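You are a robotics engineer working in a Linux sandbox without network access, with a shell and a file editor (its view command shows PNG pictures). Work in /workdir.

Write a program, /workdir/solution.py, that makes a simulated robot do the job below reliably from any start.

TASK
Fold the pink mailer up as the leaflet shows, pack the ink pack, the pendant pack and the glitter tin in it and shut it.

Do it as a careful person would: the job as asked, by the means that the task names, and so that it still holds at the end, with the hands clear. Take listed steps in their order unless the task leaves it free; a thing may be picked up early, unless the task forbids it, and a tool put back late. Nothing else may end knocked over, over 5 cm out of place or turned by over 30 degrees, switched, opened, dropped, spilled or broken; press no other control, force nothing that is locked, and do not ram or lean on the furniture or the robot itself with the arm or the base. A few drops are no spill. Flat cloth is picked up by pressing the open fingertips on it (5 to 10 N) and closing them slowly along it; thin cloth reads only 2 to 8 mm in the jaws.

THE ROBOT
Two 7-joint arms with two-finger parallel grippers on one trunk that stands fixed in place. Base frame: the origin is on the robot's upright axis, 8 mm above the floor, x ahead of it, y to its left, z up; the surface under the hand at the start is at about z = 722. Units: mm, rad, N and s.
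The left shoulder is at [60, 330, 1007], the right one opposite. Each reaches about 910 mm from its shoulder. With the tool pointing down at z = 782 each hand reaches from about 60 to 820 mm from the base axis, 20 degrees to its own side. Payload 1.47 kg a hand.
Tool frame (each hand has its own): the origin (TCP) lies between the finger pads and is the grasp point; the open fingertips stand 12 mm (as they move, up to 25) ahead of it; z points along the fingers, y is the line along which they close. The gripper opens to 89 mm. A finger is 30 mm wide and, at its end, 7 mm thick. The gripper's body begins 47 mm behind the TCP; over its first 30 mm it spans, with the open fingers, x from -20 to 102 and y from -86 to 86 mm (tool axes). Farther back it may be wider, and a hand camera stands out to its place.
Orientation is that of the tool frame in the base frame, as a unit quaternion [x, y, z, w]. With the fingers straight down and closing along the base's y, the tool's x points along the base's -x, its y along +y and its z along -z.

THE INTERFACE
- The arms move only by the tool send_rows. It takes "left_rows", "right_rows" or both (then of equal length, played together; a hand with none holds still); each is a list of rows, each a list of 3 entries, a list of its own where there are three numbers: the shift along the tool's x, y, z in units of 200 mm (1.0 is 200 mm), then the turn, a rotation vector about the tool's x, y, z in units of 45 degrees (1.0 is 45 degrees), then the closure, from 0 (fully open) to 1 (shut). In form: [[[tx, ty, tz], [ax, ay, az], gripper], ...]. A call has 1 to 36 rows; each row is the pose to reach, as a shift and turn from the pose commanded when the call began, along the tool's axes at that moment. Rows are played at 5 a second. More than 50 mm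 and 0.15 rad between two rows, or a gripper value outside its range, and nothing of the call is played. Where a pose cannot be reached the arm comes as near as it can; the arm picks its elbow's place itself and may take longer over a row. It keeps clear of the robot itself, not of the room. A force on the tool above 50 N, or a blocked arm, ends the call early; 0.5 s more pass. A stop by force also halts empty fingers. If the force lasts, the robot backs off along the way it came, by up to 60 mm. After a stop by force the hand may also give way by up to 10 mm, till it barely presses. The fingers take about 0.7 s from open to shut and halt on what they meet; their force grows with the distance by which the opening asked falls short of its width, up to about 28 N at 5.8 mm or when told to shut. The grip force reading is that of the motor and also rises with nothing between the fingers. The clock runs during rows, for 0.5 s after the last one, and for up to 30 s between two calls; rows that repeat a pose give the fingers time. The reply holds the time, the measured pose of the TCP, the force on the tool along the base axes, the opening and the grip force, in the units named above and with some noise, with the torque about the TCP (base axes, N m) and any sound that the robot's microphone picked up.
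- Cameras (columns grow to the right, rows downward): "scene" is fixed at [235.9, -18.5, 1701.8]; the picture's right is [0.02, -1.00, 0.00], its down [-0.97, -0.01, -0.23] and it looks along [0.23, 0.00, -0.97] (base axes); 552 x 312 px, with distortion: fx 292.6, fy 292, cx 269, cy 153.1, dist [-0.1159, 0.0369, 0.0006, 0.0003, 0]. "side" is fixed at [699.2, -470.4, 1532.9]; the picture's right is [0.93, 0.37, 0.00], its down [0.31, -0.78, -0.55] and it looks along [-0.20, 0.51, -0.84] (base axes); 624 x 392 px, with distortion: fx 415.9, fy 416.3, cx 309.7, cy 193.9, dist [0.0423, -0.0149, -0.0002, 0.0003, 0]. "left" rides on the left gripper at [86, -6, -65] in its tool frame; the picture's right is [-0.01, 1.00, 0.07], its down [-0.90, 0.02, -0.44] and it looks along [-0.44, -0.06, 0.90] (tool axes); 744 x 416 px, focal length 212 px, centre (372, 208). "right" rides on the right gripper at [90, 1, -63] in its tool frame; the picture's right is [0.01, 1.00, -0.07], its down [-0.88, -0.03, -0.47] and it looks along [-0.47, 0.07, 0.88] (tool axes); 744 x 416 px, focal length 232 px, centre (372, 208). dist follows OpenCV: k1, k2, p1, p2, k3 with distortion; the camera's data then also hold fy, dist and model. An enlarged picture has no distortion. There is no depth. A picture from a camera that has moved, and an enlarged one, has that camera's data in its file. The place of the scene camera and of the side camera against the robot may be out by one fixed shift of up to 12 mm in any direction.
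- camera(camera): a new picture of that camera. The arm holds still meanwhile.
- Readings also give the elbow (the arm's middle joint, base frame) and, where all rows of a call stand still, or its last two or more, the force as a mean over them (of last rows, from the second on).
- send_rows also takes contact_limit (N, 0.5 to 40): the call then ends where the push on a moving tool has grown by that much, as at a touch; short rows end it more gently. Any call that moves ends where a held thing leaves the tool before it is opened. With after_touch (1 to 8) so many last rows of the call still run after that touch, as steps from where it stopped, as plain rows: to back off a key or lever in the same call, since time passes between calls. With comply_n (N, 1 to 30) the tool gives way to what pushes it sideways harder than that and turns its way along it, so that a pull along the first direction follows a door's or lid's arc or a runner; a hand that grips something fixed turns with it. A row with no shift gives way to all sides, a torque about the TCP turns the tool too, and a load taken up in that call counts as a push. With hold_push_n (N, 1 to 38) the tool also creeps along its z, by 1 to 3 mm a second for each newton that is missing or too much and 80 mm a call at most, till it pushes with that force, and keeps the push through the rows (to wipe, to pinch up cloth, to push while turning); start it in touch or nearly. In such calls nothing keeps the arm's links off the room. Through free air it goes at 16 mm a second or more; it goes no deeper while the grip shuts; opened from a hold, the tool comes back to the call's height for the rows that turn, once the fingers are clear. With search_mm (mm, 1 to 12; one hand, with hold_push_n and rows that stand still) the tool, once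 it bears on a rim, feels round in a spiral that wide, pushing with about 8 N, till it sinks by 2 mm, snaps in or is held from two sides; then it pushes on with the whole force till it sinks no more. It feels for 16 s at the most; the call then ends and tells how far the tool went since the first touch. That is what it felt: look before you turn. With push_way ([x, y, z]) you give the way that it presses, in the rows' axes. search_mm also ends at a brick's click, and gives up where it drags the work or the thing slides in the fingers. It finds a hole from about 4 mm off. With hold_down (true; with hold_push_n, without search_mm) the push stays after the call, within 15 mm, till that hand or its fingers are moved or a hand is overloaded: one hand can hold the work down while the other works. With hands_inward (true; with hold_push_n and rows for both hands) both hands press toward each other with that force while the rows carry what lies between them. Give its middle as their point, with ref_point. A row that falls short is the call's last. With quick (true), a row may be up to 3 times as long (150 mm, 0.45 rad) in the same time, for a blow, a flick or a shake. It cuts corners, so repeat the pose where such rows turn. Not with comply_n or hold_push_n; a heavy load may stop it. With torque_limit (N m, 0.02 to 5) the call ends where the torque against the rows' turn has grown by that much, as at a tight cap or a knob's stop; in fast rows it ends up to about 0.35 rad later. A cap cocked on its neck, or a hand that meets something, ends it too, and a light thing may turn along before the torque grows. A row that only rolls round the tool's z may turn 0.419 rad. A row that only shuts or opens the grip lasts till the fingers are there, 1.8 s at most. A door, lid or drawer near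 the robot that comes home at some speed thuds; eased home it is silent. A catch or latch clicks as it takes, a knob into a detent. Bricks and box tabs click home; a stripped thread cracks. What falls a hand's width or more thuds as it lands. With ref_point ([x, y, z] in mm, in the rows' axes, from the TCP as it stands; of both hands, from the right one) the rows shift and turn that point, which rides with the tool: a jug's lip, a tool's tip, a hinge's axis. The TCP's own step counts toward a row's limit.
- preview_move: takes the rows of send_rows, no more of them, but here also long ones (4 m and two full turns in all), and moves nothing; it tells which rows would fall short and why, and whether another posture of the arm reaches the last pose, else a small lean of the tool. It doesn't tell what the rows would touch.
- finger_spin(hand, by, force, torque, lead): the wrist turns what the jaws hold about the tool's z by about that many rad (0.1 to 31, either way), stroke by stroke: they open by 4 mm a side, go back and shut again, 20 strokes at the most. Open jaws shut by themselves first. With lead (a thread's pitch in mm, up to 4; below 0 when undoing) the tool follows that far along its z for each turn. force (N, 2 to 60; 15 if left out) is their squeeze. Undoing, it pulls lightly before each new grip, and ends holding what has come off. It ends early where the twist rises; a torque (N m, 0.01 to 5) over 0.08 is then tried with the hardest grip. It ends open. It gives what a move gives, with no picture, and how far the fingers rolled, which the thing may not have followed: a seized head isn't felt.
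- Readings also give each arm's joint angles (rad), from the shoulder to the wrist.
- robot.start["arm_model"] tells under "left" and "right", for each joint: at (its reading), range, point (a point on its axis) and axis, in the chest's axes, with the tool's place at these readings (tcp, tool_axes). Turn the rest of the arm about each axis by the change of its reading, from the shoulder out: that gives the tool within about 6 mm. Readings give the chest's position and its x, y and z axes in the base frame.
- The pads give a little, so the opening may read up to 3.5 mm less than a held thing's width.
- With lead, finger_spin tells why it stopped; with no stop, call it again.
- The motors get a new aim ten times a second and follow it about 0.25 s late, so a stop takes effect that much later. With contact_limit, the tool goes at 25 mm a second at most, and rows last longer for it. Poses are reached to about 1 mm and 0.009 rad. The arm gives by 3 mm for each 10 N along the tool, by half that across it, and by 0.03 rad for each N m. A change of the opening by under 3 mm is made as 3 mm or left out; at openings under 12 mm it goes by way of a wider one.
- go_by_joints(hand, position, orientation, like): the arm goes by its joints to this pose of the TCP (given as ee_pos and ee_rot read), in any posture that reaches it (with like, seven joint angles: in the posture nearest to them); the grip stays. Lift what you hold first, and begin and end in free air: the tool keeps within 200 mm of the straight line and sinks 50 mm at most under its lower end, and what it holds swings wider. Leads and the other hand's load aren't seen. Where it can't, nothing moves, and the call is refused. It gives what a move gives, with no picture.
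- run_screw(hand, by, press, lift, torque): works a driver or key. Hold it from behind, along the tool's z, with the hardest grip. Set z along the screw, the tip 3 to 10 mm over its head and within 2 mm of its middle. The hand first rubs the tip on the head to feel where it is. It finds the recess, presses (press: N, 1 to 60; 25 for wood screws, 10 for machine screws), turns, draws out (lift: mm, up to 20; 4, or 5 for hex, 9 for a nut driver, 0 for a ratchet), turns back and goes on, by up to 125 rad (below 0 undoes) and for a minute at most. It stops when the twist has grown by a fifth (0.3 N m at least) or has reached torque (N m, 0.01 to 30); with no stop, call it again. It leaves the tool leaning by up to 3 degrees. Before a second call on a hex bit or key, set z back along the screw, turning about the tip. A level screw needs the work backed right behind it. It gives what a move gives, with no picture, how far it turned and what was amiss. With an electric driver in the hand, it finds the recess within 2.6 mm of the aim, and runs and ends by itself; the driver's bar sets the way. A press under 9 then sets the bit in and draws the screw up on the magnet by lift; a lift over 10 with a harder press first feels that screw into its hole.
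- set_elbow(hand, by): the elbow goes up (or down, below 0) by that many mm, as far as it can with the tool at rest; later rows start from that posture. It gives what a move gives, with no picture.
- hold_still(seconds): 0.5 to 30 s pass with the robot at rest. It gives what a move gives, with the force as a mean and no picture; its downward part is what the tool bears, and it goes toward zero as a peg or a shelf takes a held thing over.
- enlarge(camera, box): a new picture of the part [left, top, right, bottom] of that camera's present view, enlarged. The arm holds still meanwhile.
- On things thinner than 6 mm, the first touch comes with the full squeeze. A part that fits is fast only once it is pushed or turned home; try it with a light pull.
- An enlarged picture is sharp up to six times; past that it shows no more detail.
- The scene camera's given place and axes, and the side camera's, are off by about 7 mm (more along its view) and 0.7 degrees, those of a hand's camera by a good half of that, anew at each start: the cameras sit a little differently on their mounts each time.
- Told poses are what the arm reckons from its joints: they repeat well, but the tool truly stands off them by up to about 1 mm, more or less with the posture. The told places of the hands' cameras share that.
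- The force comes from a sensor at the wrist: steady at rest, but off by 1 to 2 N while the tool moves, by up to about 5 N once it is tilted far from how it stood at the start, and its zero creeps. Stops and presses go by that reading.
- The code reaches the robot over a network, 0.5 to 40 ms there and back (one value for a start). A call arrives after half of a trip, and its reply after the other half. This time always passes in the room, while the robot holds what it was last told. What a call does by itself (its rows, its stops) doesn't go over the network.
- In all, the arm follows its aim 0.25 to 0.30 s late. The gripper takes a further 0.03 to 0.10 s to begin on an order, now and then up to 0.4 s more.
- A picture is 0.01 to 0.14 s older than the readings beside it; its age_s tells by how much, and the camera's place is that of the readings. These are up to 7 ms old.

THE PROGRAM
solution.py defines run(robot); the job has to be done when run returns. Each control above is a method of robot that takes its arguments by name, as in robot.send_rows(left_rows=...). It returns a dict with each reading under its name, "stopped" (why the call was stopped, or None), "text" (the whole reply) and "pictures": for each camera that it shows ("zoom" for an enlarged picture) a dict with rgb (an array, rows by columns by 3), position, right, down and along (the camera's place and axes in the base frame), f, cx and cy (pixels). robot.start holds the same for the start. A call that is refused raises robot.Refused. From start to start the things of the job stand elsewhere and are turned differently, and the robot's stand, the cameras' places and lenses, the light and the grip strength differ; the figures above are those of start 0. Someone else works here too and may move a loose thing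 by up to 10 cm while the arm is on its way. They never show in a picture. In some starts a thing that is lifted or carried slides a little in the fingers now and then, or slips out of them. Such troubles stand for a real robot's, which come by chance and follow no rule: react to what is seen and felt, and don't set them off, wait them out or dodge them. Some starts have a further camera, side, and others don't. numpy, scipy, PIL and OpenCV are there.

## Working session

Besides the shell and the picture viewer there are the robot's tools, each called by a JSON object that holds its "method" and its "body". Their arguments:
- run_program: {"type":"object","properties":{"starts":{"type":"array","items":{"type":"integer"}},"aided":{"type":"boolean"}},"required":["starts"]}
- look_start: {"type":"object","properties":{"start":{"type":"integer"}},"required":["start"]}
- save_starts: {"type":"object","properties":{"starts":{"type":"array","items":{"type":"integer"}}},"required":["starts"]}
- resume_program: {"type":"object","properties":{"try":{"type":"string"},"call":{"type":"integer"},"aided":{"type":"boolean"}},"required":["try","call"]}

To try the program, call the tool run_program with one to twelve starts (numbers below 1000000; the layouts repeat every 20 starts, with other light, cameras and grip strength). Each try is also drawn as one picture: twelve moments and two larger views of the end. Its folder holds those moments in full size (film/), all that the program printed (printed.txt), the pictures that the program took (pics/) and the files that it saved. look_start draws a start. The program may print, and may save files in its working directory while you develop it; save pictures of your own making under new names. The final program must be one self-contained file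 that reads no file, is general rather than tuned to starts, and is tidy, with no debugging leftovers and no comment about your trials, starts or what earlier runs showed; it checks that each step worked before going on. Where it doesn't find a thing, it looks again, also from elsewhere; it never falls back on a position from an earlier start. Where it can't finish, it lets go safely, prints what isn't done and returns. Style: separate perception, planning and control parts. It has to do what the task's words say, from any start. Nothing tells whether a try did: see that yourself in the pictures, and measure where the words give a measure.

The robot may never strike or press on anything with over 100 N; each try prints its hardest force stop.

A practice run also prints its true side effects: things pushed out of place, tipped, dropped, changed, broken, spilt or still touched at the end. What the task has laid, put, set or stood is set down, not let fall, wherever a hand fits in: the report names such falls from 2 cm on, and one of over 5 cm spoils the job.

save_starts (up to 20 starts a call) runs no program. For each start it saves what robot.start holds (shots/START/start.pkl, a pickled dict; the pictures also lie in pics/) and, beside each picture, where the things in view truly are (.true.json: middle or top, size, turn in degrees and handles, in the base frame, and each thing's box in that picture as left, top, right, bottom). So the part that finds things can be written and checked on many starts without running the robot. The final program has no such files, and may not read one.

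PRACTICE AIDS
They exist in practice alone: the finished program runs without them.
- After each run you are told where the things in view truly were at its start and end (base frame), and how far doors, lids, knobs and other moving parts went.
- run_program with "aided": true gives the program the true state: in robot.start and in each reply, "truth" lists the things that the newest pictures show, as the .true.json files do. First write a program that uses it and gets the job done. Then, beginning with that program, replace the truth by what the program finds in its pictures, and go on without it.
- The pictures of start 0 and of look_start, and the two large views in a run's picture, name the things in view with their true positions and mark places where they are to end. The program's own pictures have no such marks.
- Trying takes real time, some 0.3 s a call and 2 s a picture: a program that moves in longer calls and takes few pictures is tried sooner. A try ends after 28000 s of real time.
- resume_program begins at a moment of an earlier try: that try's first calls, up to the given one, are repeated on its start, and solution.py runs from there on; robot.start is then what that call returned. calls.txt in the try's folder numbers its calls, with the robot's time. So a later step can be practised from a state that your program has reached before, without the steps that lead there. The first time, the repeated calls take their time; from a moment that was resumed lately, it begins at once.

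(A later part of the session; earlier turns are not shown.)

```bash
cd /workdir && cat src/50_job.py
```

```text
# ======================================================================== the job

class Job:
    """The leaflet's steps. The lid points to the first hand's side, the front edge to the second's."""

    def __init__(self, robot):
        self.robot, self.rig = robot, Rig(robot)
        self.cameras = {name: Camera(name) for name in ("scene",) + HANDS}
        self.first, self.second = self.rig.hands.values()
        self.locked = set()      # the creases that can't move any more

    def stages(self):
        return [("finding the blank", self.survey),
                ("raising the front wall", self.raise_front_wall),
                ("creasing the back wall", self.crease_back_wall),
                ("raising the back wall", self.raise_back_wall),
                ("folding the ears in", self.fold_ears),
                ("raising the side walls", self.raise_side_walls),
                ("locking the first side wall", self.lock_first_side),
                ("locking the second side wall", self.lock_second_side),
                ("packing the things", self.pack_things),
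                ("bending the flap and the wings", self.bend_lid_flaps),
                ("shutting the lid", self.shut_lid)]

    # -------------------------------------------------------------------- looking

    @property
    def mailer(self):
        return self.rig.frame

    def view(self, name, points=None):
        """A new picture; with points, of the part that shows them."""
        whole = self.robot.start["pictures"][name]
        size = vec(*np.shape(whole["rgb"])[1::-1])
        box = [0, 0, *size]
        if points is not None:
            pixels = View(self.cameras[name], whole).project(points)[0]
            box = [*(pixels.min(0) - 12).clip(0, size - 40), *(pixels.max(0) + 12).clip(40, size)]
        picture = self.robot.enlarge(camera=name, box=[int(edge) for edge in box])["pictures"]["zoom"]
        return View(self.cameras[name], picture, self.rig.bodies())

    def views(self, expected=None):
        outlines = self.mailer.outlines() + self.mailer.bent(expected or {}).outlines()
        return [self.view("scene", np.vstack(outlines))] + [self.view(name) for name in HANDS]

    def look(self, expected=None):
        """Finds the mailer anew; tells how its creases stand."""
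        expected = expected or {}
        views = self.views(expected)
        found = track(views, self.mailer, expected, self.locked)
        if confidence(views, found) < 0.5:
            views.append(self.view("scene"))
            rough = sweep_for_mailer(views[-1], self.mailer.bent(expected), 130, self.mailer.yaw + steps(-36, 36, 3))[1]
            again = track(views, Mailer(rough.origin, rough.yaw, self.mailer.bends), expected, self.locked)
            found = max(found, again, key=lambda mailer: confidence(views, mailer))
            if confidence(views, found) < 0.25:
                raise Trouble("the cameras don't show the mailer as it should stand")
        self.rig.frame = found
        return found.bends

    def insist(self, action, failure, tries=3):
        """Repeats an action till it tells that it worked."""
        if not any(action() for _ in range(tries)):
            raise Trouble(failure)

    def both(self, *poses):
        self.rig.move({self.first: poses, self.second: poses}, step=45, swing=8.5)

    def slide_mailer(self, hand, grip, forward, twist=0):
        self.rig.frame = Mailer(self.mailer.world(forward * U), self.mailer.yaw + twist, self.mailer.bends)
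        hand.go(grip, step=6, swing=2)

    # -------------------------------------------------------------------- 1: the flat blank

    def survey(self):
        views = self.find_blank()
        if self.mailer.local(np.zeros(3))[1] < 0:
            self.first, self.second = self.second, self.first
        probe, holder = standing(15, 20, lean(90)), self.first
        self.rig.move({holder.other: rolling(0, -180), holder: [moved(probe, w=w) for w in (150, 80, 25)]}, 45, 8.5)
        if not holder.touch(moved(probe, w=-20), 4):
            raise Trouble("the table is not where the cameras show it")
        height = holder.reached.tip[2] - CARD
        self.rig.frame = calibrate(views, Mailer(self.mailer.origin + W * height, self.mailer.yaw), 0.05)
        holder.rise(40)

    def find_blank(self):
        """Gives views of the blank from several places; looks again if they don't agree on it."""
        self.rig.frame = Mailer((self.first.aim.tip + self.second.aim.tip) / 2 - W * 270, 0)
        views = [self.view(name) for name in HANDS]
        for hand in self.rig.hands.values():
            hand.take_posture(hand.about_trunk(STANDBY))
        for _ in range(3):
            self.glimpse_blank(self.view("scene"))
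            self.both(moved(resting(0), w=50))
            middle = [self.view(name) for name in self.cameras]
            self.both(resting())
            views += middle + [self.view(name) for name in self.cameras]
            if self.glimpse_blank(views[-3]):
                views.append(self.view("scene", np.vstack(self.mailer.outlines())))
                found = self.mailer
                for _ in range(2):
                    learn_colours([views[-4], *middle[1:]], found)
                    found = calibrate(views, found, 30)
                if min(confidence([view], found) for view in views[2:]) > 0.25:
                    self.rig.frame = found
                    return views
            self.both(*(moved(pose, w=50) for pose in rolling(70, -60)))
            self.cameras = {name: Camera(name) for name in self.cameras}
            views = [self.view(name) for name in HANDS]
        raise Trouble("the cameras don't show the blank")

    def glimpse_blank(self, view):
        score, seen = sweep_for_mailer(view, self.mailer, 300, steps(-60, 60, 2))
        if score > 0.25:
            self.rig.frame = seen
        return score > 0.25

    # -------------------------------------------------------------------- 2: front and back walls

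    def pin(self, hand, pose, force, brace=0):
        """Holds the card down, and again if it has been moved meanwhile."""
        def attempt():
            hand.pin(pose, force, brace)
            self.look()
            if np.linalg.norm(hand.reached.tip - pose.tip) < 12:
                return True
            hand.rise(90)
            return False
        self.insist(attempt, "the card could not be held down")

    def raise_front_wall(self):
        hand, helper = self.second, self.first
        self.pin(helper, standing(15, 20, lean(90, 22), OPEN), 32, 4)
        hand.go(edge_pose(-1, -10, 50, 0, 0))
        self.look()
        self.insist(lambda: self.lift_front_edge(hand), "the front edge could not be lifted", 5)
        hand.go(moved(hand.pose, v=70, w=50), *rolling(-180, 0), swing=8.5)
        helper.rise(30)
        helper.go(moved(helper.pose, w=60), resting(0))
        hand, helper = helper, hand
        self.pin(helper, standing(35, 68, lean(90, 25)), 32, 4)
        self.insist(lambda: self.push_front_wall(hand), "the front wall does not stay up")
        hand.go(moved(hand.pose, u=-5, v=15, w=50), at(-50, 170, 140, lean(0, 10, 5)))
        helper.rise(100)
        self.both(resting())

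    def lift_front_edge(self, hand):
        start = edge_pose(-1, -4, -2.5, -2, 4)
        hand.go(moved(start, w=28), moved(start, w=6))
        hand.go(start, step=2)
        pose = start
        while -hand.force[0] < 7 + 0.5 * max(0, hand.force[2]) and pose.tip[0] < start.tip[0] + 18:
            pose = moved(pose, u=1.5, w=-0.5 * (hand.force[2] < 5))
            hand.go(pose, step=1)
        edge = hand.reached.tip[0] - start.tip[0] - 4
        drag, slip, rise = edge_lift(edge, pose.tip[0] - hand.reached.tip[0])
        hand.go(*drag, *slip, step=2, swing=1.8)
        hand.go(*rise, step=5)
        hand.go(*(moved(pose, u=-3) for pose in rise[::-2]), edge_pose(1, -8, 8, 0, 0), edge_pose(1, -12, 50, 0, 0))
        return self.look({"front": 21})["front"] > 14

    def push_front_wall(self, hand):
        path = [front_wall_push(angle) for angle in steps(max(14, self.mailer.bends["front"] - 8), 148, 8)]
        hand.go(moved(path[0], u=-18, w=70), moved(path[0], u=-18, w=20), moved(path[0], u=-16), moved(path[0], u=-16))
        hand.go(*path, step=9)
        hand.go(*(front_wall_push(angle) for angle in steps(140, 50, 15)))
        return self.look({"front": 80, "left front ear": -9, "right front ear": -9})["front"] > 62

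    def grip_front_wall(self, hand):
        def attempt():
            floor = self.mailer.bends["floor"]
            grip = floor_swing(floor)
            hand.go(*around_front_wall(self.mailer.bends["front"], floor))
            hand.go(moved(grip, u=-1.5, gap=18), *[grip] * 3, moved(grip, w=-2))
            self.look({"front": 90 - floor * (1 - GRIP_TILT)})
            if hand.grips_card and hand.reached.gap < 2 * CARD and np.linalg.norm(hand.reached.tip - grip.tip) < 12:
                return True
            self.leave_front_wall(hand)
            return False
        self.insist(attempt, "the front wall could not be gripped")

    def regrip_front_wall(self, hand):
        """After a slip."""
        hand.back_off(44, 70)
        hand.go(resting())
        self.rig.frame = find_fallen(self.views({"floor": 45, "back": 45}), self.mailer)
        self.look({"front": 70})
        self.grip_front_wall(hand)

    def leave_front_wall(self, hand, rests_at=71):
        hand.go(*[moved(hand.pose, u=-2, gap=44)] * 2)
        hand.go(*around_front_wall(rests_at, self.mailer.bends["floor"])[::-1])
        self.look({"front": rests_at})

    def crease_back_wall(self):
        hand, helper = self.second, self.first

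        def attempt():
            self.pin(helper, standing(108, 60, lean(90, 20, -12)), 28)
            if not hand.grips_card:
                self.grip_front_wall(hand)
            self.swing_floor(hand, 82)
            self.swing_floor(hand, 40)
            helper.rise(30)
            helper.go(at(120, 90, 100, helper.pose.axes), at(120, 250, 170, helper.pose.axes), resting())
            self.swing_floor(hand, 0)
            return self.look({"back": 27})["back"] > 12
        self.insist(attempt, "the back wall does not take a crease", 2)
        distance = self.mailer.origin[0]
        self.slide_mailer(hand, FRONT_GRIP, np.clip(np.clip(distance, *WORKING_DISTANCE) - distance, -70, 25))
        self.leave_front_wall(hand)

    def swing_floor(self, hand, goal):
        def attempt():
            if not hand.grips_card:
                self.regrip_front_wall(hand)
            return hand.carry(*(floor_swing(angle) for angle in steps(self.mailer.bends["floor"], goal, 5)))
        self.insist(attempt, "the front wall keeps slipping from the jaws", 4)
        self.rig.frame = self.mailer.bent({"floor": goal, "back": goal, "front": 90 - goal * (1 - GRIP_TILT)})

    def raise_back_wall(self):
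        hand, helper = self.first, self.second
        hold = standing(0, 215, lean(90, 25), OPEN)
        helper.go(at(-60, 100, 125, hold.axes), moved(hold, w=115))
        self.pin(helper, hold, 20)

        def attempt():
            slope = self.mailer.bends["back"] + 0.65 * self.mailer.bends["lid"]
            path = [lid_sweep(angle) for angle in steps(slope, 161, 4)]
            hand.go(moved(path[0], u=30, v=60, back=90), moved(path[0], u=20, back=60), moved(path[0], u=18))
            hand.go(*path, step=16)
            hand.go(*(lid_sweep(angle) for angle in steps(150, 56, 7)))
            hand.go(moved(hand.pose, v=70, back=60), resting())
            return self.look({"back": 67, "lid": 0})["back"] > 58
        self.insist(attempt, "the back wall does not stay up")
        helper.rise(115)

    # -------------------------------------------------------------------- 3: ears

    def fold_ears(self):
        for hand in (self.first, self.second):
            self.grip_front_wall(hand.other)
            self.face_robot(hand.other)
            self.fold_ears_by(hand)
            if hand is self.first:
                self.leave_front_wall(self.second)
                self.second.go(at(0, 220, 130, lean(90, 25)))

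    def face_robot(self, hand):
        """Turns the mailer by its gripped front wall till both arms have room at its sides."""
        excess = self.mailer.yaw - np.clip(self.mailer.yaw, -WORKING_YAW, WORKING_YAW)
        if abs(excess) > 2:
            self.slide_mailer(hand, FRONT_GRIP, 0, -excess)
            hand.go(FRONT_HOLD)
            hand.other.go(resting())
            self.look()

    def fold_ears_by(self, hand):
        self.insist(lambda: self.fold_back_ear(hand), "a back ear does not stay in")
        self.insist(lambda: self.fold_front_ear(hand), "a front ear does not stay in")

    def fold_back_ear(self, hand):
        ear = f"{hand.name} back ear"
        path = [back_ear_sweep(angle, self.mailer.bends["back"]) for angle in steps(0, 172, 10)]
        if self.mailer.bends[ear] < 45:
            hand.go(at(125, 240, 130, lean(70, 25), 0), at(125, 200, 80, path[0].axes),
                    at(125, 152, 28, path[0].axes), *path[:4], step=25)
        else:
            hand.go(moved(path[4], back=90))
        hand.go(*path[4:], step=14)
        hand.go(*path[-2:6:-1], step=14)
        hand.go(moved(hand.pose, back=30), at(0, 190, 120, lean(70, 18)))
        return self.look({ear: 86})[ear] > 76

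    def fold_front_ear(self, hand):
        ear = f"{hand.name} front ear"
        path = [front_ear_sweep(angle) for angle in steps(self.mailer.bends[ear] - 22, 172, 10)]
        hand.go(moved(path[0], v=10, w=68), path[0])
        hand.go(*path, step=14)
        hand.go(*(front_ear_sweep(angle) for angle in steps(160, 85, 15)), step=14)
        hand.go(moved(hand.pose, v=20, w=80), at(-10, 190, 140, lean(70, 18)))
        return self.look({ear: 87})[ear] > 76

    # -------------------------------------------------------------------- 4: outer side walls

    def raise_side_walls(self):
        self.crease_side(self.second)
        self.second.go(at(-60, 170, 140, lean(90, 20)))
        self.leave_front_wall(self.first)
        self.first.go(resting())
        self.grip_front_wall(self.second)
        self.crease_side(self.first)

    def crease_side(self, hand):
        helper, wall = hand.other, f"{hand.name} outer"

        def attempt():
            hand.go(at(15, 295, 90, lean(0, 20, -20), 0))
            helper.go(tilted(FRONT_HOLD), step=5, swing=1.5)
            hand.go(moved(UNDER_FLAP, v=45), UNDER_FLAP)
            self.rig.move({helper: [FRONT_HOLD], hand: [side_raise(20)]}, 4, 1.5, contact_limit=16)
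            if helper.reached.tip[2] > FRONT_GRIP.tip[2] + 5:      # the mailer has sagged in the jaws
                hand.go(moved(hand.pose, v=45, w=20), resting(0))
                self.leave_front_wall(helper)
                self.grip_front_wall(helper)
                return False
            hand.go(*(side_raise(angle) for angle in steps(24, 95, 4)))
            hand.go(*(side_raise(angle) for angle in steps(88, 28, 10)), moved(side_raise(28), v=30, w=15),
                    resting(0))
            return self.look({wall: 41})[wall] > 25
        self.insist(attempt, "a side wall does not take a crease", 4)

    # -------------------------------------------------------------------- 5: inner side walls

    def lock_first_side(self):
        hand, helper = self.first, self.second
        self.leave_front_wall(helper)
        helper.go(on_ears(112, OPEN, -10), on_ears(84, OPEN))
        helper.go(*(on_ears(w, ramp(w, (63, 66), (65, 73), (72, OPEN))) for w in (75, 71, 68, 65, 63, 62)), step=1.5)
        helper.press(12)
        self.look({"front": 90, "back": 90})
        self.start_roll(hand)
        helper.go(on_ears(66, 66, -2), step=2)
        self.finish_roll(hand)
        self.grip_side_wall(hand)
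        helper.rise(30)
        helper.go(moved(helper.pose, u=-30, w=30, gap=20), at(-30, 220, 150, lean(45, 15, 10)), resting(0, 0))

    def lock_second_side(self):
        self.look({"front": 88, "back": 88})
        self.start_roll(self.second)
        self.finish_roll(self.second)
        self.both(*[moved(SIDE_HOLD, gap=35)] * 2)
        self.both(OVER_SIDE, resting(0))
        bends = self.look({f"{name} outer": 88 for name in HANDS})
        if min(bends[f"{name} outer"] for name in HANDS) < 82:
            raise Trouble("a side wall does not stay locked")
        self.locked = set(PANELS) - {"floor", *carried_by("lid")}
        self.rig.frame = self.mailer.bent(dict.fromkeys(self.locked, 89.5))

    def start_roll(self, hand):
        first = max(12, self.mailer.bends[f"{hand.name} outer"] - 12)
        hand.go(at(15, 275, 110, lean(0, 20, -20), 0), moved(side_raise(first), v=20, w=10), side_raise(first))
        hand.go(*(side_raise(angle) for angle in steps(first, 90, 7)))
        hand.go(*(side_roll(angle) for angle in steps(10, 60, 5)), step=4, swing=2)

    def finish_roll(self, hand):
        self.rig.clicks = 0
        hand.go(*(side_roll(angle) for angle in steps(70, 145, 5)), step=4, swing=2)
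        hand.go(*(side_roll(angle) for angle in steps(150, 175, 2.5)), contact_limit=18)      # the tabs meet the floor
        clicked = any(self.seat_inner_wall(hand) for _ in range(3))
        self.rig.frame = self.mailer.bent({f"{hand.name} {name}": 90 for name in ("outer", "ledge", "inner")})
        if self.look()[f"{hand.name} outer"] < 84 and not clicked:
            raise Trouble("an inner wall's tabs do not stay in their slots")

    def seat_inner_wall(self, hand):
        """Tells whether both tabs have clicked into their slots."""
        self.insist(lambda: self.pinch_side_wall(hand), "an inner wall's tabs do not reach their slots", 9)
        if hand.reached.gap < SIDE_WALL - 2:
            raise Trouble("an inner wall has not rolled over")
        hand.go(*[moved(side_pinch(SIDE_WALL, 13), w=0.5)] * 2)
        hand.go(moved(SIDE_GRIP, gap=13), step=4)
        hand.go(*[moved(SIDE_GRIP, gap=10)] * 3)
        hand.touch(moved(SIDE_GRIP, w=-21, gap=10), 28)      # the palm presses the wall home
        hand.go(moved(SIDE_GRIP, w=-6, gap=10), *[moved(SIDE_GRIP, gap=35)] * 2)
        return self.rig.clicks >= 2

    @staticmethod
    def pinch_side_wall(hand):
        hand.go(*(side_pinch(width, 0) for width in (20, 13, 11, 11)))
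        if hand.reached.gap < 11:
            return True
        hand.go(*(side_pinch(width, width) for width in (30, 36, 36)))
        return False

    @staticmethod
    def grip_side_wall(hand):
        hand.go(moved(SIDE_HOLD, gap=35), moved(SIDE_HOLD, gap=15), SIDE_HOLD, SIDE_HOLD)
        if not 6 < hand.reached.gap < 13:
            raise Trouble("the side wall could not be gripped")

    # -------------------------------------------------------------------- packing

    def pack_things(self):
        for thing in THINGS:
            is_set = False
            for attempt in range(8):
                table, sightings = self.find_things(thing)
                seen = sightings.pop(thing, None)
                if self.mailer.contains(seen.foot) if seen else is_set:
                    break
                if not seen or attempt == 7:
                    raise Trouble(f"the {thing.name} could not be " + ("packed" if seen else "found"))
                is_set = self.pack(thing, seen, sightings, table)
            if not is_set:
                self.set_right(self.first, thing, seen)

    def find_things(self, wanted):
        """Looks from one place after another till the wanted thing shows; gives the table's view and all sightings."""
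        views = []
        for hand in self.rig.hands.values():
            hand.unwind()
        for lookout in LOOKOUTS:
            self.both(lookout)
            if not views:
                self.look()
            views.append(self.view("scene", self.mailer.world(raised(rectangle(-150, 560, -480, 450), 0))))
            views += [self.view(name) for name in HANDS]
            sightings = {thing: spot_thing(views, thing, self.mailer.world((120, 0, 0)), 450, 3) for thing in THINGS}
            if sightings[wanted].score >= SURE:
                break
        if lookout is not LOOKOUTS[0]:
            self.both(*LOOKOUTS[1::-1])
        return views[0], {thing: seen for thing, seen in sightings.items() if seen.score >= SURE}

    def pack(self, thing, seen, others, table):
        hand = self.rig.hands["left" if self.mailer.local(seen.foot)[1] > 0 else "right"]
        neighbours = [(hand.locate(other)[0], np.hypot(kind.length, kind.width) / 2) for kind, other in others.items()]
        roll, forward = choose_grasp(thing, *hand.locate(seen), hand.shoulder, BLANK.bent(self.mailer.bends),
                                     neighbours, lambda points: table.clutter(self.mailer.world(points @ hand.mirror)))
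        is_set = (self.pick_up(hand, thing, seen, roll, forward) and self.bring_alongside(hand, thing, forward)
                  and self.set_in(hand, thing))
        self.stand_back(hand)
        return is_set

    @staticmethod
    def stand_back(hand):
        u, _, w = hand.pose.tip
        hand.go(moved(hand.pose, w=(OVER_WINGS if u > FLOOR_U else 120) - w), resting(0, OPEN))

    def pick_up(self, hand, thing, seen, roll, forward):
        place = hand.locate(seen)[0]
        turning = turning_place(place[0])
        hand.go(holding(*turning, OVER_WINGS, 0, OPEN),
                *(holding(*turning, 120, angle) for angle in steps(0, roll, 60)),
                over_thing(thing, place, 55, roll, forward))
        for height in (22, 0):
            before, seen = seen, spot_thing([self.view(hand.name)], thing, seen.foot, 60, 1)
            if seen.score < SURE or np.linalg.norm(seen.foot - before.foot) > 8 + height:
                break
            place, yaw = hand.locate(seen)
            roll += wrap(yaw - roll, thing.period) * (thing.period > 45)
            if hand.touch(over_thing(thing, place, height, roll, forward, thing.width + 24), 5):
                break
        else:
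            hand.close_on(thing.width)
        hand.go(holding(*hand.pose.tip[:2], 28, roll, forward=forward), step=15)
        hand.go(*(holding(*turning, 28, angle, forward=forward) for angle in steps(roll, 0, 60)))
        return hand.is_holding

    def bring_alongside(self, hand, thing, forward):
        """Carries the thing to the mailer's side; sets it down if it doesn't lie right in the jaws for packing."""
        hand.go(holding(20, LANE, 28, forward=forward), holding(-20, 215, 28, forward=forward))
        if forward == CARRY_LEAN:
            self.look()
            foot = hand.to_base(at(BERTHS[thing.name].overhang - 20, 215, 28, hand.pose.axes)).tip
            seen = spot_thing([self.view(hand.name)], thing, foot, 40, 1)
            if np.linalg.norm(seen.foot - foot) < 12 and abs(hand.reached.gap - thing.width) < 8:
                return True
        hand.set_down()
        hand.go(moved(hand.pose, w=40))
        return False

    def set_in(self, hand, thing):
        u, v = berth_place(thing, SIDE[hand.name])
        hand.go(holding(-26, 200, 40), holding(-26, 175, 86), holding(-26, v, 86), holding(u, v, 60), holding(u, v, 42))
        return self.stow(hand, thing)

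    def set_right(self, hand, thing, seen):
        """Brings a thing that has slipped into the mailer to its berth, if the fingers fit round it."""
        v = grip_inside(thing, hand.locate(seen)[0])[1]
        hand.go(holding(-28, 200, 120, gap=thing.width + 12), holding(-28, v, 120), holding(-26, v, 70))
        close = spot_thing([self.view(hand.name)], thing, seen.foot + W * CARD, 20, 1)
        u, v = grip_inside(thing, hand.locate(close if close.score >= SURE else seen)[0])
        hand.go(holding(u, v, 60))
        if not hand.touch(holding(u, v, CARD + 2), 4):
            hand.close_on(thing.width)
            hand.go(holding(u, v, 10))
            hand.touch(holding(*berth_place(thing, SIDE[hand.name]), 10), 6)
        self.stow(hand, thing)
        self.stand_back(hand)

    def stow(self, hand, thing):
        """Sets the thing down and leaves the mailer; tells whether the jaws brought it to the floor."""
        u, v, _ = hand.pose.tip
        is_set = hand.is_holding and hand.set_down() and hand.reached.tip[2] < CARD + THING_HEIGHT
        if is_set and BERTHS[thing.name].pushed_back:
            hand.go(on_floor(-50, v, None), *[on_floor(-50, v, 24)] * 3, step=6)
            self.insist(lambda: self.push_back(hand, v), f"the {thing.name} does not slide to the back")
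            hand.ease_jaws()
            hand.go(holding(u, v, 6), step=15)
        hand.go(holding(u, v, 42), step=15)
        hand.go(holding(-26, v, 55), holding(-28, v, 100))
        return is_set

    def push_back(self, hand, v):
        """Tells whether the fingers got to the end of the push, as they don't if the mailer slides along."""
        hand.go(on_floor(-10, v, 24), step=6)
        self.look()
        return hand.reached.tip[0] > -15

    # -------------------------------------------------------------------- 6: tuck flap and wings

    def bend_lid_flaps(self):
        hand, helper = self.second, self.first
        self.look()
        helper.go(OVER_SIDE)
        self.grip_side_wall(helper)
        self.slide_mailer(helper, SIDE_HOLD, 30, -np.clip(self.mailer.yaw, -24, 24))      # makes room for both arms
        self.insist(lambda: self.bend_flap(hand), "the tuck flap does not take a crease")
        self.insist(lambda: self.sweep_wing(hand), "a wing does not take a crease")
        self.insist(lambda: self.square_wing(hand), "a wing does not stay square")
        helper.go(*[moved(SIDE_HOLD, gap=35)] * 2)
        helper.go(OVER_SIDE, at(-20, 210, 150, lean(45, 30, 10)))
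        self.grip_front_wall(hand)
        self.insist(lambda: self.sweep_wing(helper), "a wing does not take a crease")

    def bend_flap(self, hand):
        hand.go(at(0, 220, 200, lean(45, 30, 10)), moved(flap_fork(0, 36), back=110))
        bends = self.look()
        first, lid = bends["flap"], 180 - bends["back"] - bends["lid"]
        hand.go(moved(flap_fork(first, 36, lid), back=70), flap_fork(first, 36, lid))
        hand.go(*(flap_fork(angle, 6.2, lid) for angle in [first, first, *steps(first, 132, 5)]))
        hand.go(*(flap_fork(angle, 6.2, lid) for angle in steps(125, 65, 10)), *[flap_fork(65, 36, lid)] * 2)
        hand.go(moved(flap_fork(65, 36, lid), back=130), at(40, 230, 190, lean(90, 55)))
        return self.look({"flap": 67})["flap"] > 50

    def sweep_wing(self, hand):
        wing = f"{hand.name} wing"
        path = [wing_sweep(angle) for angle in steps(-20, 120, 10)]
        hand.go(moved(path[0], v=75, w=25), path[0])
        hand.go(*path, step=9)
        hand.go(at(35, 160, 140, path[-1].axes), at(35, 200, 170, path[-1].axes))
        return self.look({wing: 56})[wing] > 35

    def square_wing(self, hand):
        wing = f"{hand.name} wing"
        self.pinch_wing(hand, 65, 70)
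        self.robot.hold_still(seconds=4)
        hand.go(wing_pinch(68, 45, along=70), step=6)
        hand.go(wing_pinch(165, 55, along=70), at(-40, 190, 150, lean(90, 20)), BEFORE_WING)
        return self.look({wing: 95})[wing] > 74

    @staticmethod
    def pinch_wing(hand, v, along):
        hand.go(*(wing_pinch(depth, 48, along=along) for depth in (175, 160)))
        hand.go(wing_pinch(80, 48, along=along), wing_pinch(v, 45, along=along), step=12)
        hand.go(wing_pinch(v, 25, along=along), *[wing_pinch(v, 12, along=along)] * 2, step=4)

    # -------------------------------------------------------------------- 7: the lid

    def shut_lid(self):
        hand, carrier = self.second, self.first

        def carried(slope):
            return wing_pinch(73, 12, slope)

        self.pinch_wing(carrier, 73, 86)
        self.rig.frame = self.mailer.bent({f"{carrier.name} wing": 172})
        self.leave_front_wall(hand, 89)
        hand.go(at(-60, 200, 240, lean(90, 15), OPEN))
        carrier.go(*(carried(slope) for slope in steps(90, 40, 5)), step=9)
        self.look({"lid": 50})
        start = flap_tuck(40, 50, OPEN)
        hand.go(moved(start, w=50), start)
        hand.go(*(flap_tuck(40, bend, ramp(bend, (67, OPEN), (113, 76))) for bend in steps(60, 113, 10)), step=4)
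        slopes = steps(38, 21, 2)
        self.rig.move({hand: [flap_tuck(slope, 113, 76) for slope in slopes],
                       carrier: [carried(slope) for slope in slopes]})
        carrier.go(*[wing_pinch(73, 16, 21)] * 3)
        carrier.go(wing_pinch(150, 16, 21, 110), step=10)
        hand.go(lid_press(20, 62, 84), lid_press(10, 68, OPEN), lid_press(3, 72, OPEN), step=3)
        hand.touch(moved(lid_press(0, 72, OPEN), w=-8), 15)
        hand.rise(70)
        self.rig.move({hand: [resting()], carrier: [moved(carrier.pose, v=70, w=120)]})
        self.rig.frame = self.mailer.bent({"flap": 89, f"{carrier.name} wing": 100})
        if self.look({"lid": 91})["lid"] < 85:
            raise Trouble("the lid does not stay shut")


def run(robot):
    job = Job(robot)
    stages = job.stages()
    for index, (name, stage) in enumerate(stages):
        try:
            stage()
        except (Trouble, robot.Refused) as trouble:
            for hand in job.rig.hands.values():
                with suppress(Trouble, robot.Refused):
                    hand.withdraw()
            print(f"Stopped while {name}: {trouble}.")
            print("Not done:", ", ".join(name for name, _ in stages[index:]))
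            return
    print("The mailer is folded, packed and shut.")
```

```bash
cd /workdir && sed -n '290,335p' runs/072_start340/calls.txt | tr '\n' ';'; echo; echo; sed -n '295,335p' runs/072_start344/calls.txt | tr '\n' ';'; echo; echo; sed -n '262,305p' runs/073_start352/calls.txt | tr '\n' ';'; echo; ls runs/072_start340/pics | grep png | tr '\n' ' ' | cut -c1-600; cat runs/072_start340/pics/100_zoom.json
```

```text
290 402.3 s send_rows;291 404.8 s send_rows;292 405.8 s send_rows;293 408.6 s send_rows;294 410.4 s send_rows;295 410.4 s enlarge;296 410.4 s enlarge;297 410.4 s enlarge;298 410.6 s enlarge;299 414.5 s send_rows;300 415.7 s send_rows;301 416.9 s send_rows;302 418.2 s send_rows;303 419.0 s send_rows;304 419.0 s enlarge;305 419.0 s enlarge;306 419.0 s enlarge;307 419.3 s enlarge;308 419.3 s enlarge;309 419.3 s enlarge;310 424.0 s send_rows;311 424.0 s enlarge;312 428.1 s send_rows;313 428.2 s enlarge;314 431.1 s send_rows;315 433.1 s send_rows;316 434.0 s send_rows;317 437.2 s send_rows;318 439.6 s send_rows;319 439.6 s enlarge;320 439.6 s enlarge;321 439.6 s enlarge;322 439.8 s enlarge;323 442.5 s send_rows;324 447.4 s send_rows;325 448.6 s send_rows;326 451.5 s send_rows;327 453.3 s send_rows;328 453.3 s enlarge;329 453.3 s enlarge;330 453.3 s enlarge;331 454.7 s send_rows;332 455.4 s send_rows;333 456.7 s send_rows;334 457.9 s send_rows;335 460.0 s send_rows;

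295 406.1 s enlarge;296 406.1 s enlarge;297 406.1 s enlarge;298 406.3 s enlarge;299 408.9 s send_rows;300 413.8 s send_rows;301 415.0 s send_rows;302 416.1 s send_rows;303 417.2 s send_rows;304 419.1 s send_rows;305 420.6 s send_rows;306 420.6 s enlarge;307 420.6 s enlarge;308 420.7 s enlarge;309 420.9 s enlarge;310 420.9 s enlarge;311 420.9 s enlarge;312 422.1 s send_rows;313 422.1 s enlarge;314 422.2 s enlarge;315 422.2 s enlarge;316 422.4 s enlarge;317 422.4 s enlarge;318 422.4 s enlarge;319 424.3 s send_rows;320 424.3 s enlarge;321 424.3 s enlarge;322 424.4 s enlarge;323 426.7 s send_rows;324 430.1 s send_rows;325 430.1 s enlarge;326 434.3 s send_rows;327 434.3 s enlarge;328 435.2 s send_rows;329 436.9 s send_rows;330 439.3 s send_rows;331 440.1 s send_rows;332 440.1 s enlarge;333 440.1 s enlarge;334 440.1 s enlarge;335 440.3 s enlarge;

262 374.0 s send_rows;263 375.4 s send_rows;264 377.2 s send_rows;265 377.2 s enlarge;266 377.2 s enlarge;267 377.3 s enlarge;268 377.5 s enlarge;269 380.2 s send_rows;270 385.3 s send_rows;271 386.4 s send_rows;272 387.6 s send_rows;273 388.8 s send_rows;274 390.7 s send_rows;275 391.5 s send_rows;276 391.5 s enlarge;277 391.6 s enlarge;278 391.6 s enlarge;279 391.9 s enlarge;280 391.9 s enlarge;281 391.9 s enlarge;282 393.2 s send_rows;283 393.2 s enlarge;284 393.3 s enlarge;285 393.3 s enlarge;286 393.5 s enlarge;287 393.6 s enlarge;288 393.6 s enlarge;289 395.3 s send_rows;290 395.4 s enlarge;291 395.4 s enlarge;292 395.4 s enlarge;293 398.0 s send_rows;294 402.5 s send_rows;295 402.5 s enlarge;296 406.7 s send_rows;297 406.7 s enlarge;298 410.1 s send_rows;299 410.9 s send_rows;300 413.8 s send_rows;301 416.3 s send_rows;302 417.1 s send_rows;303 417.1 s enlarge;304 417.1 s enlarge;305 417.2 s enlarge;
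000_left.png 000_right.png 000_scene.png 000_side.png 001_zoom.png 002_zoom.png 006_zoom.png 008_zoom.png 009_zoom.png 010_zoom.png 012_zoom.png 013_zoom.png 014_zoom.png 015_zoom.png 025_zoom.png 026_zoom.png 027_zoom.png 030_zoom.png 031_zoom.png 032_zoom.png 048_zoom.png 049_zoom.png 050_zoom.png 061_zoom.png 062_zoom.png 063_zoom.png 068_zoom.png 069_zoom.png 070_zoom.png 080_zoom.png 081_zoom.png 082_zoom.png 086_zoom.png 087_zoom.png 088_zoom.png 097_zoom.png 098_zoom.png 099_zoom.png 103_zoom.png 104_zoom.png 105_zoom.png 111_zoom.png 112_zoom.png 113_zoom.png 122_zoom.png 123_zoom.png cat: runs/072_start340/pics/100_zoom.json: No such file or directory
```

```bash
cd /workdir && cat > /tmp/sheet.py <<'E'
import sys,glob,os
from PIL import Image,ImageDraw
d,a,b,out=sys.argv[1],int(sys.argv[2]),int(sys.argv[3]),sys.argv[4]
fs=[f for f in sorted(glob.glob(d+'/pics/*.png')) if a<=int(os.path.basename(f)[:3])<=b]
W,H,C=260,150,6
im=Image.new('RGB',(W*C,H*((len(fs)+C-1)//C)))
for i,f in enumerate(fs):
    p=Image.open(f).convert('RGB'); p.thumbnail((W,H)); ImageDraw.Draw(p).text((3,3),os.path.basename(f)[:3],fill=(255,255,0))
    im.paste(p,(W*(i%C),H*(i//C)))
im.save(out); print(len(fs),im.size)
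E
python3 /tmp/sheet.py runs/072_start340 240 356 v/r340.png; python3 /tmp/sheet.py runs/072_start344 280 360 v/r344.png; python3 /tmp/sheet.py runs/073_start352 250 330 v/r352.png
```

```text
53 (1560, 1350)
40 (1560, 1050)
40 (1560, 1050)
```

View /workdir/v/r340.png

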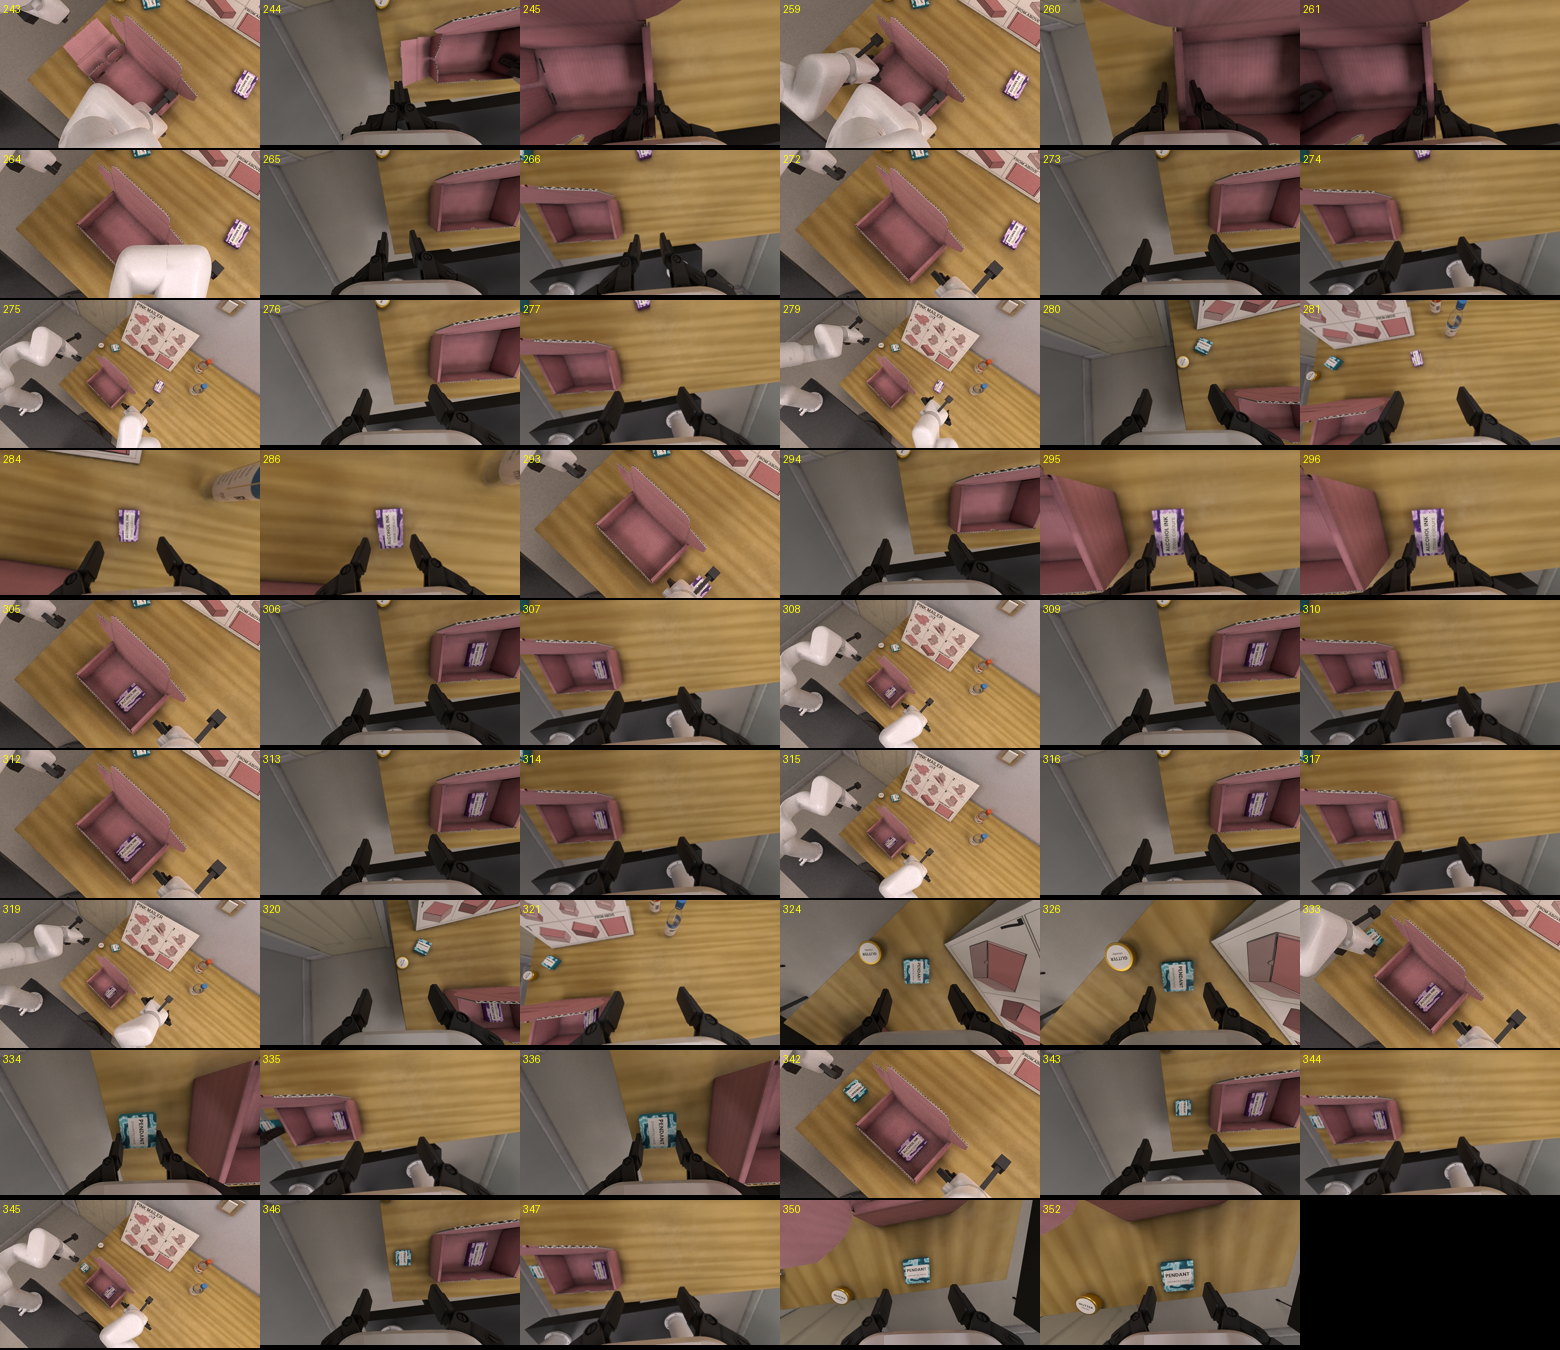

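```bash
cd /workdir && python3 /tmp/sheet.py runs/072_start344 310 400 v/r344.png; python3 /tmp/sheet.py runs/073_start352 305 385 v/r352.png; python3 /tmp/sheet.py runs/072_start344 24 100 v/r344a.png
```

```text
47 (1560, 1200)
41 (1560, 1050)
18 (1560, 450)
```

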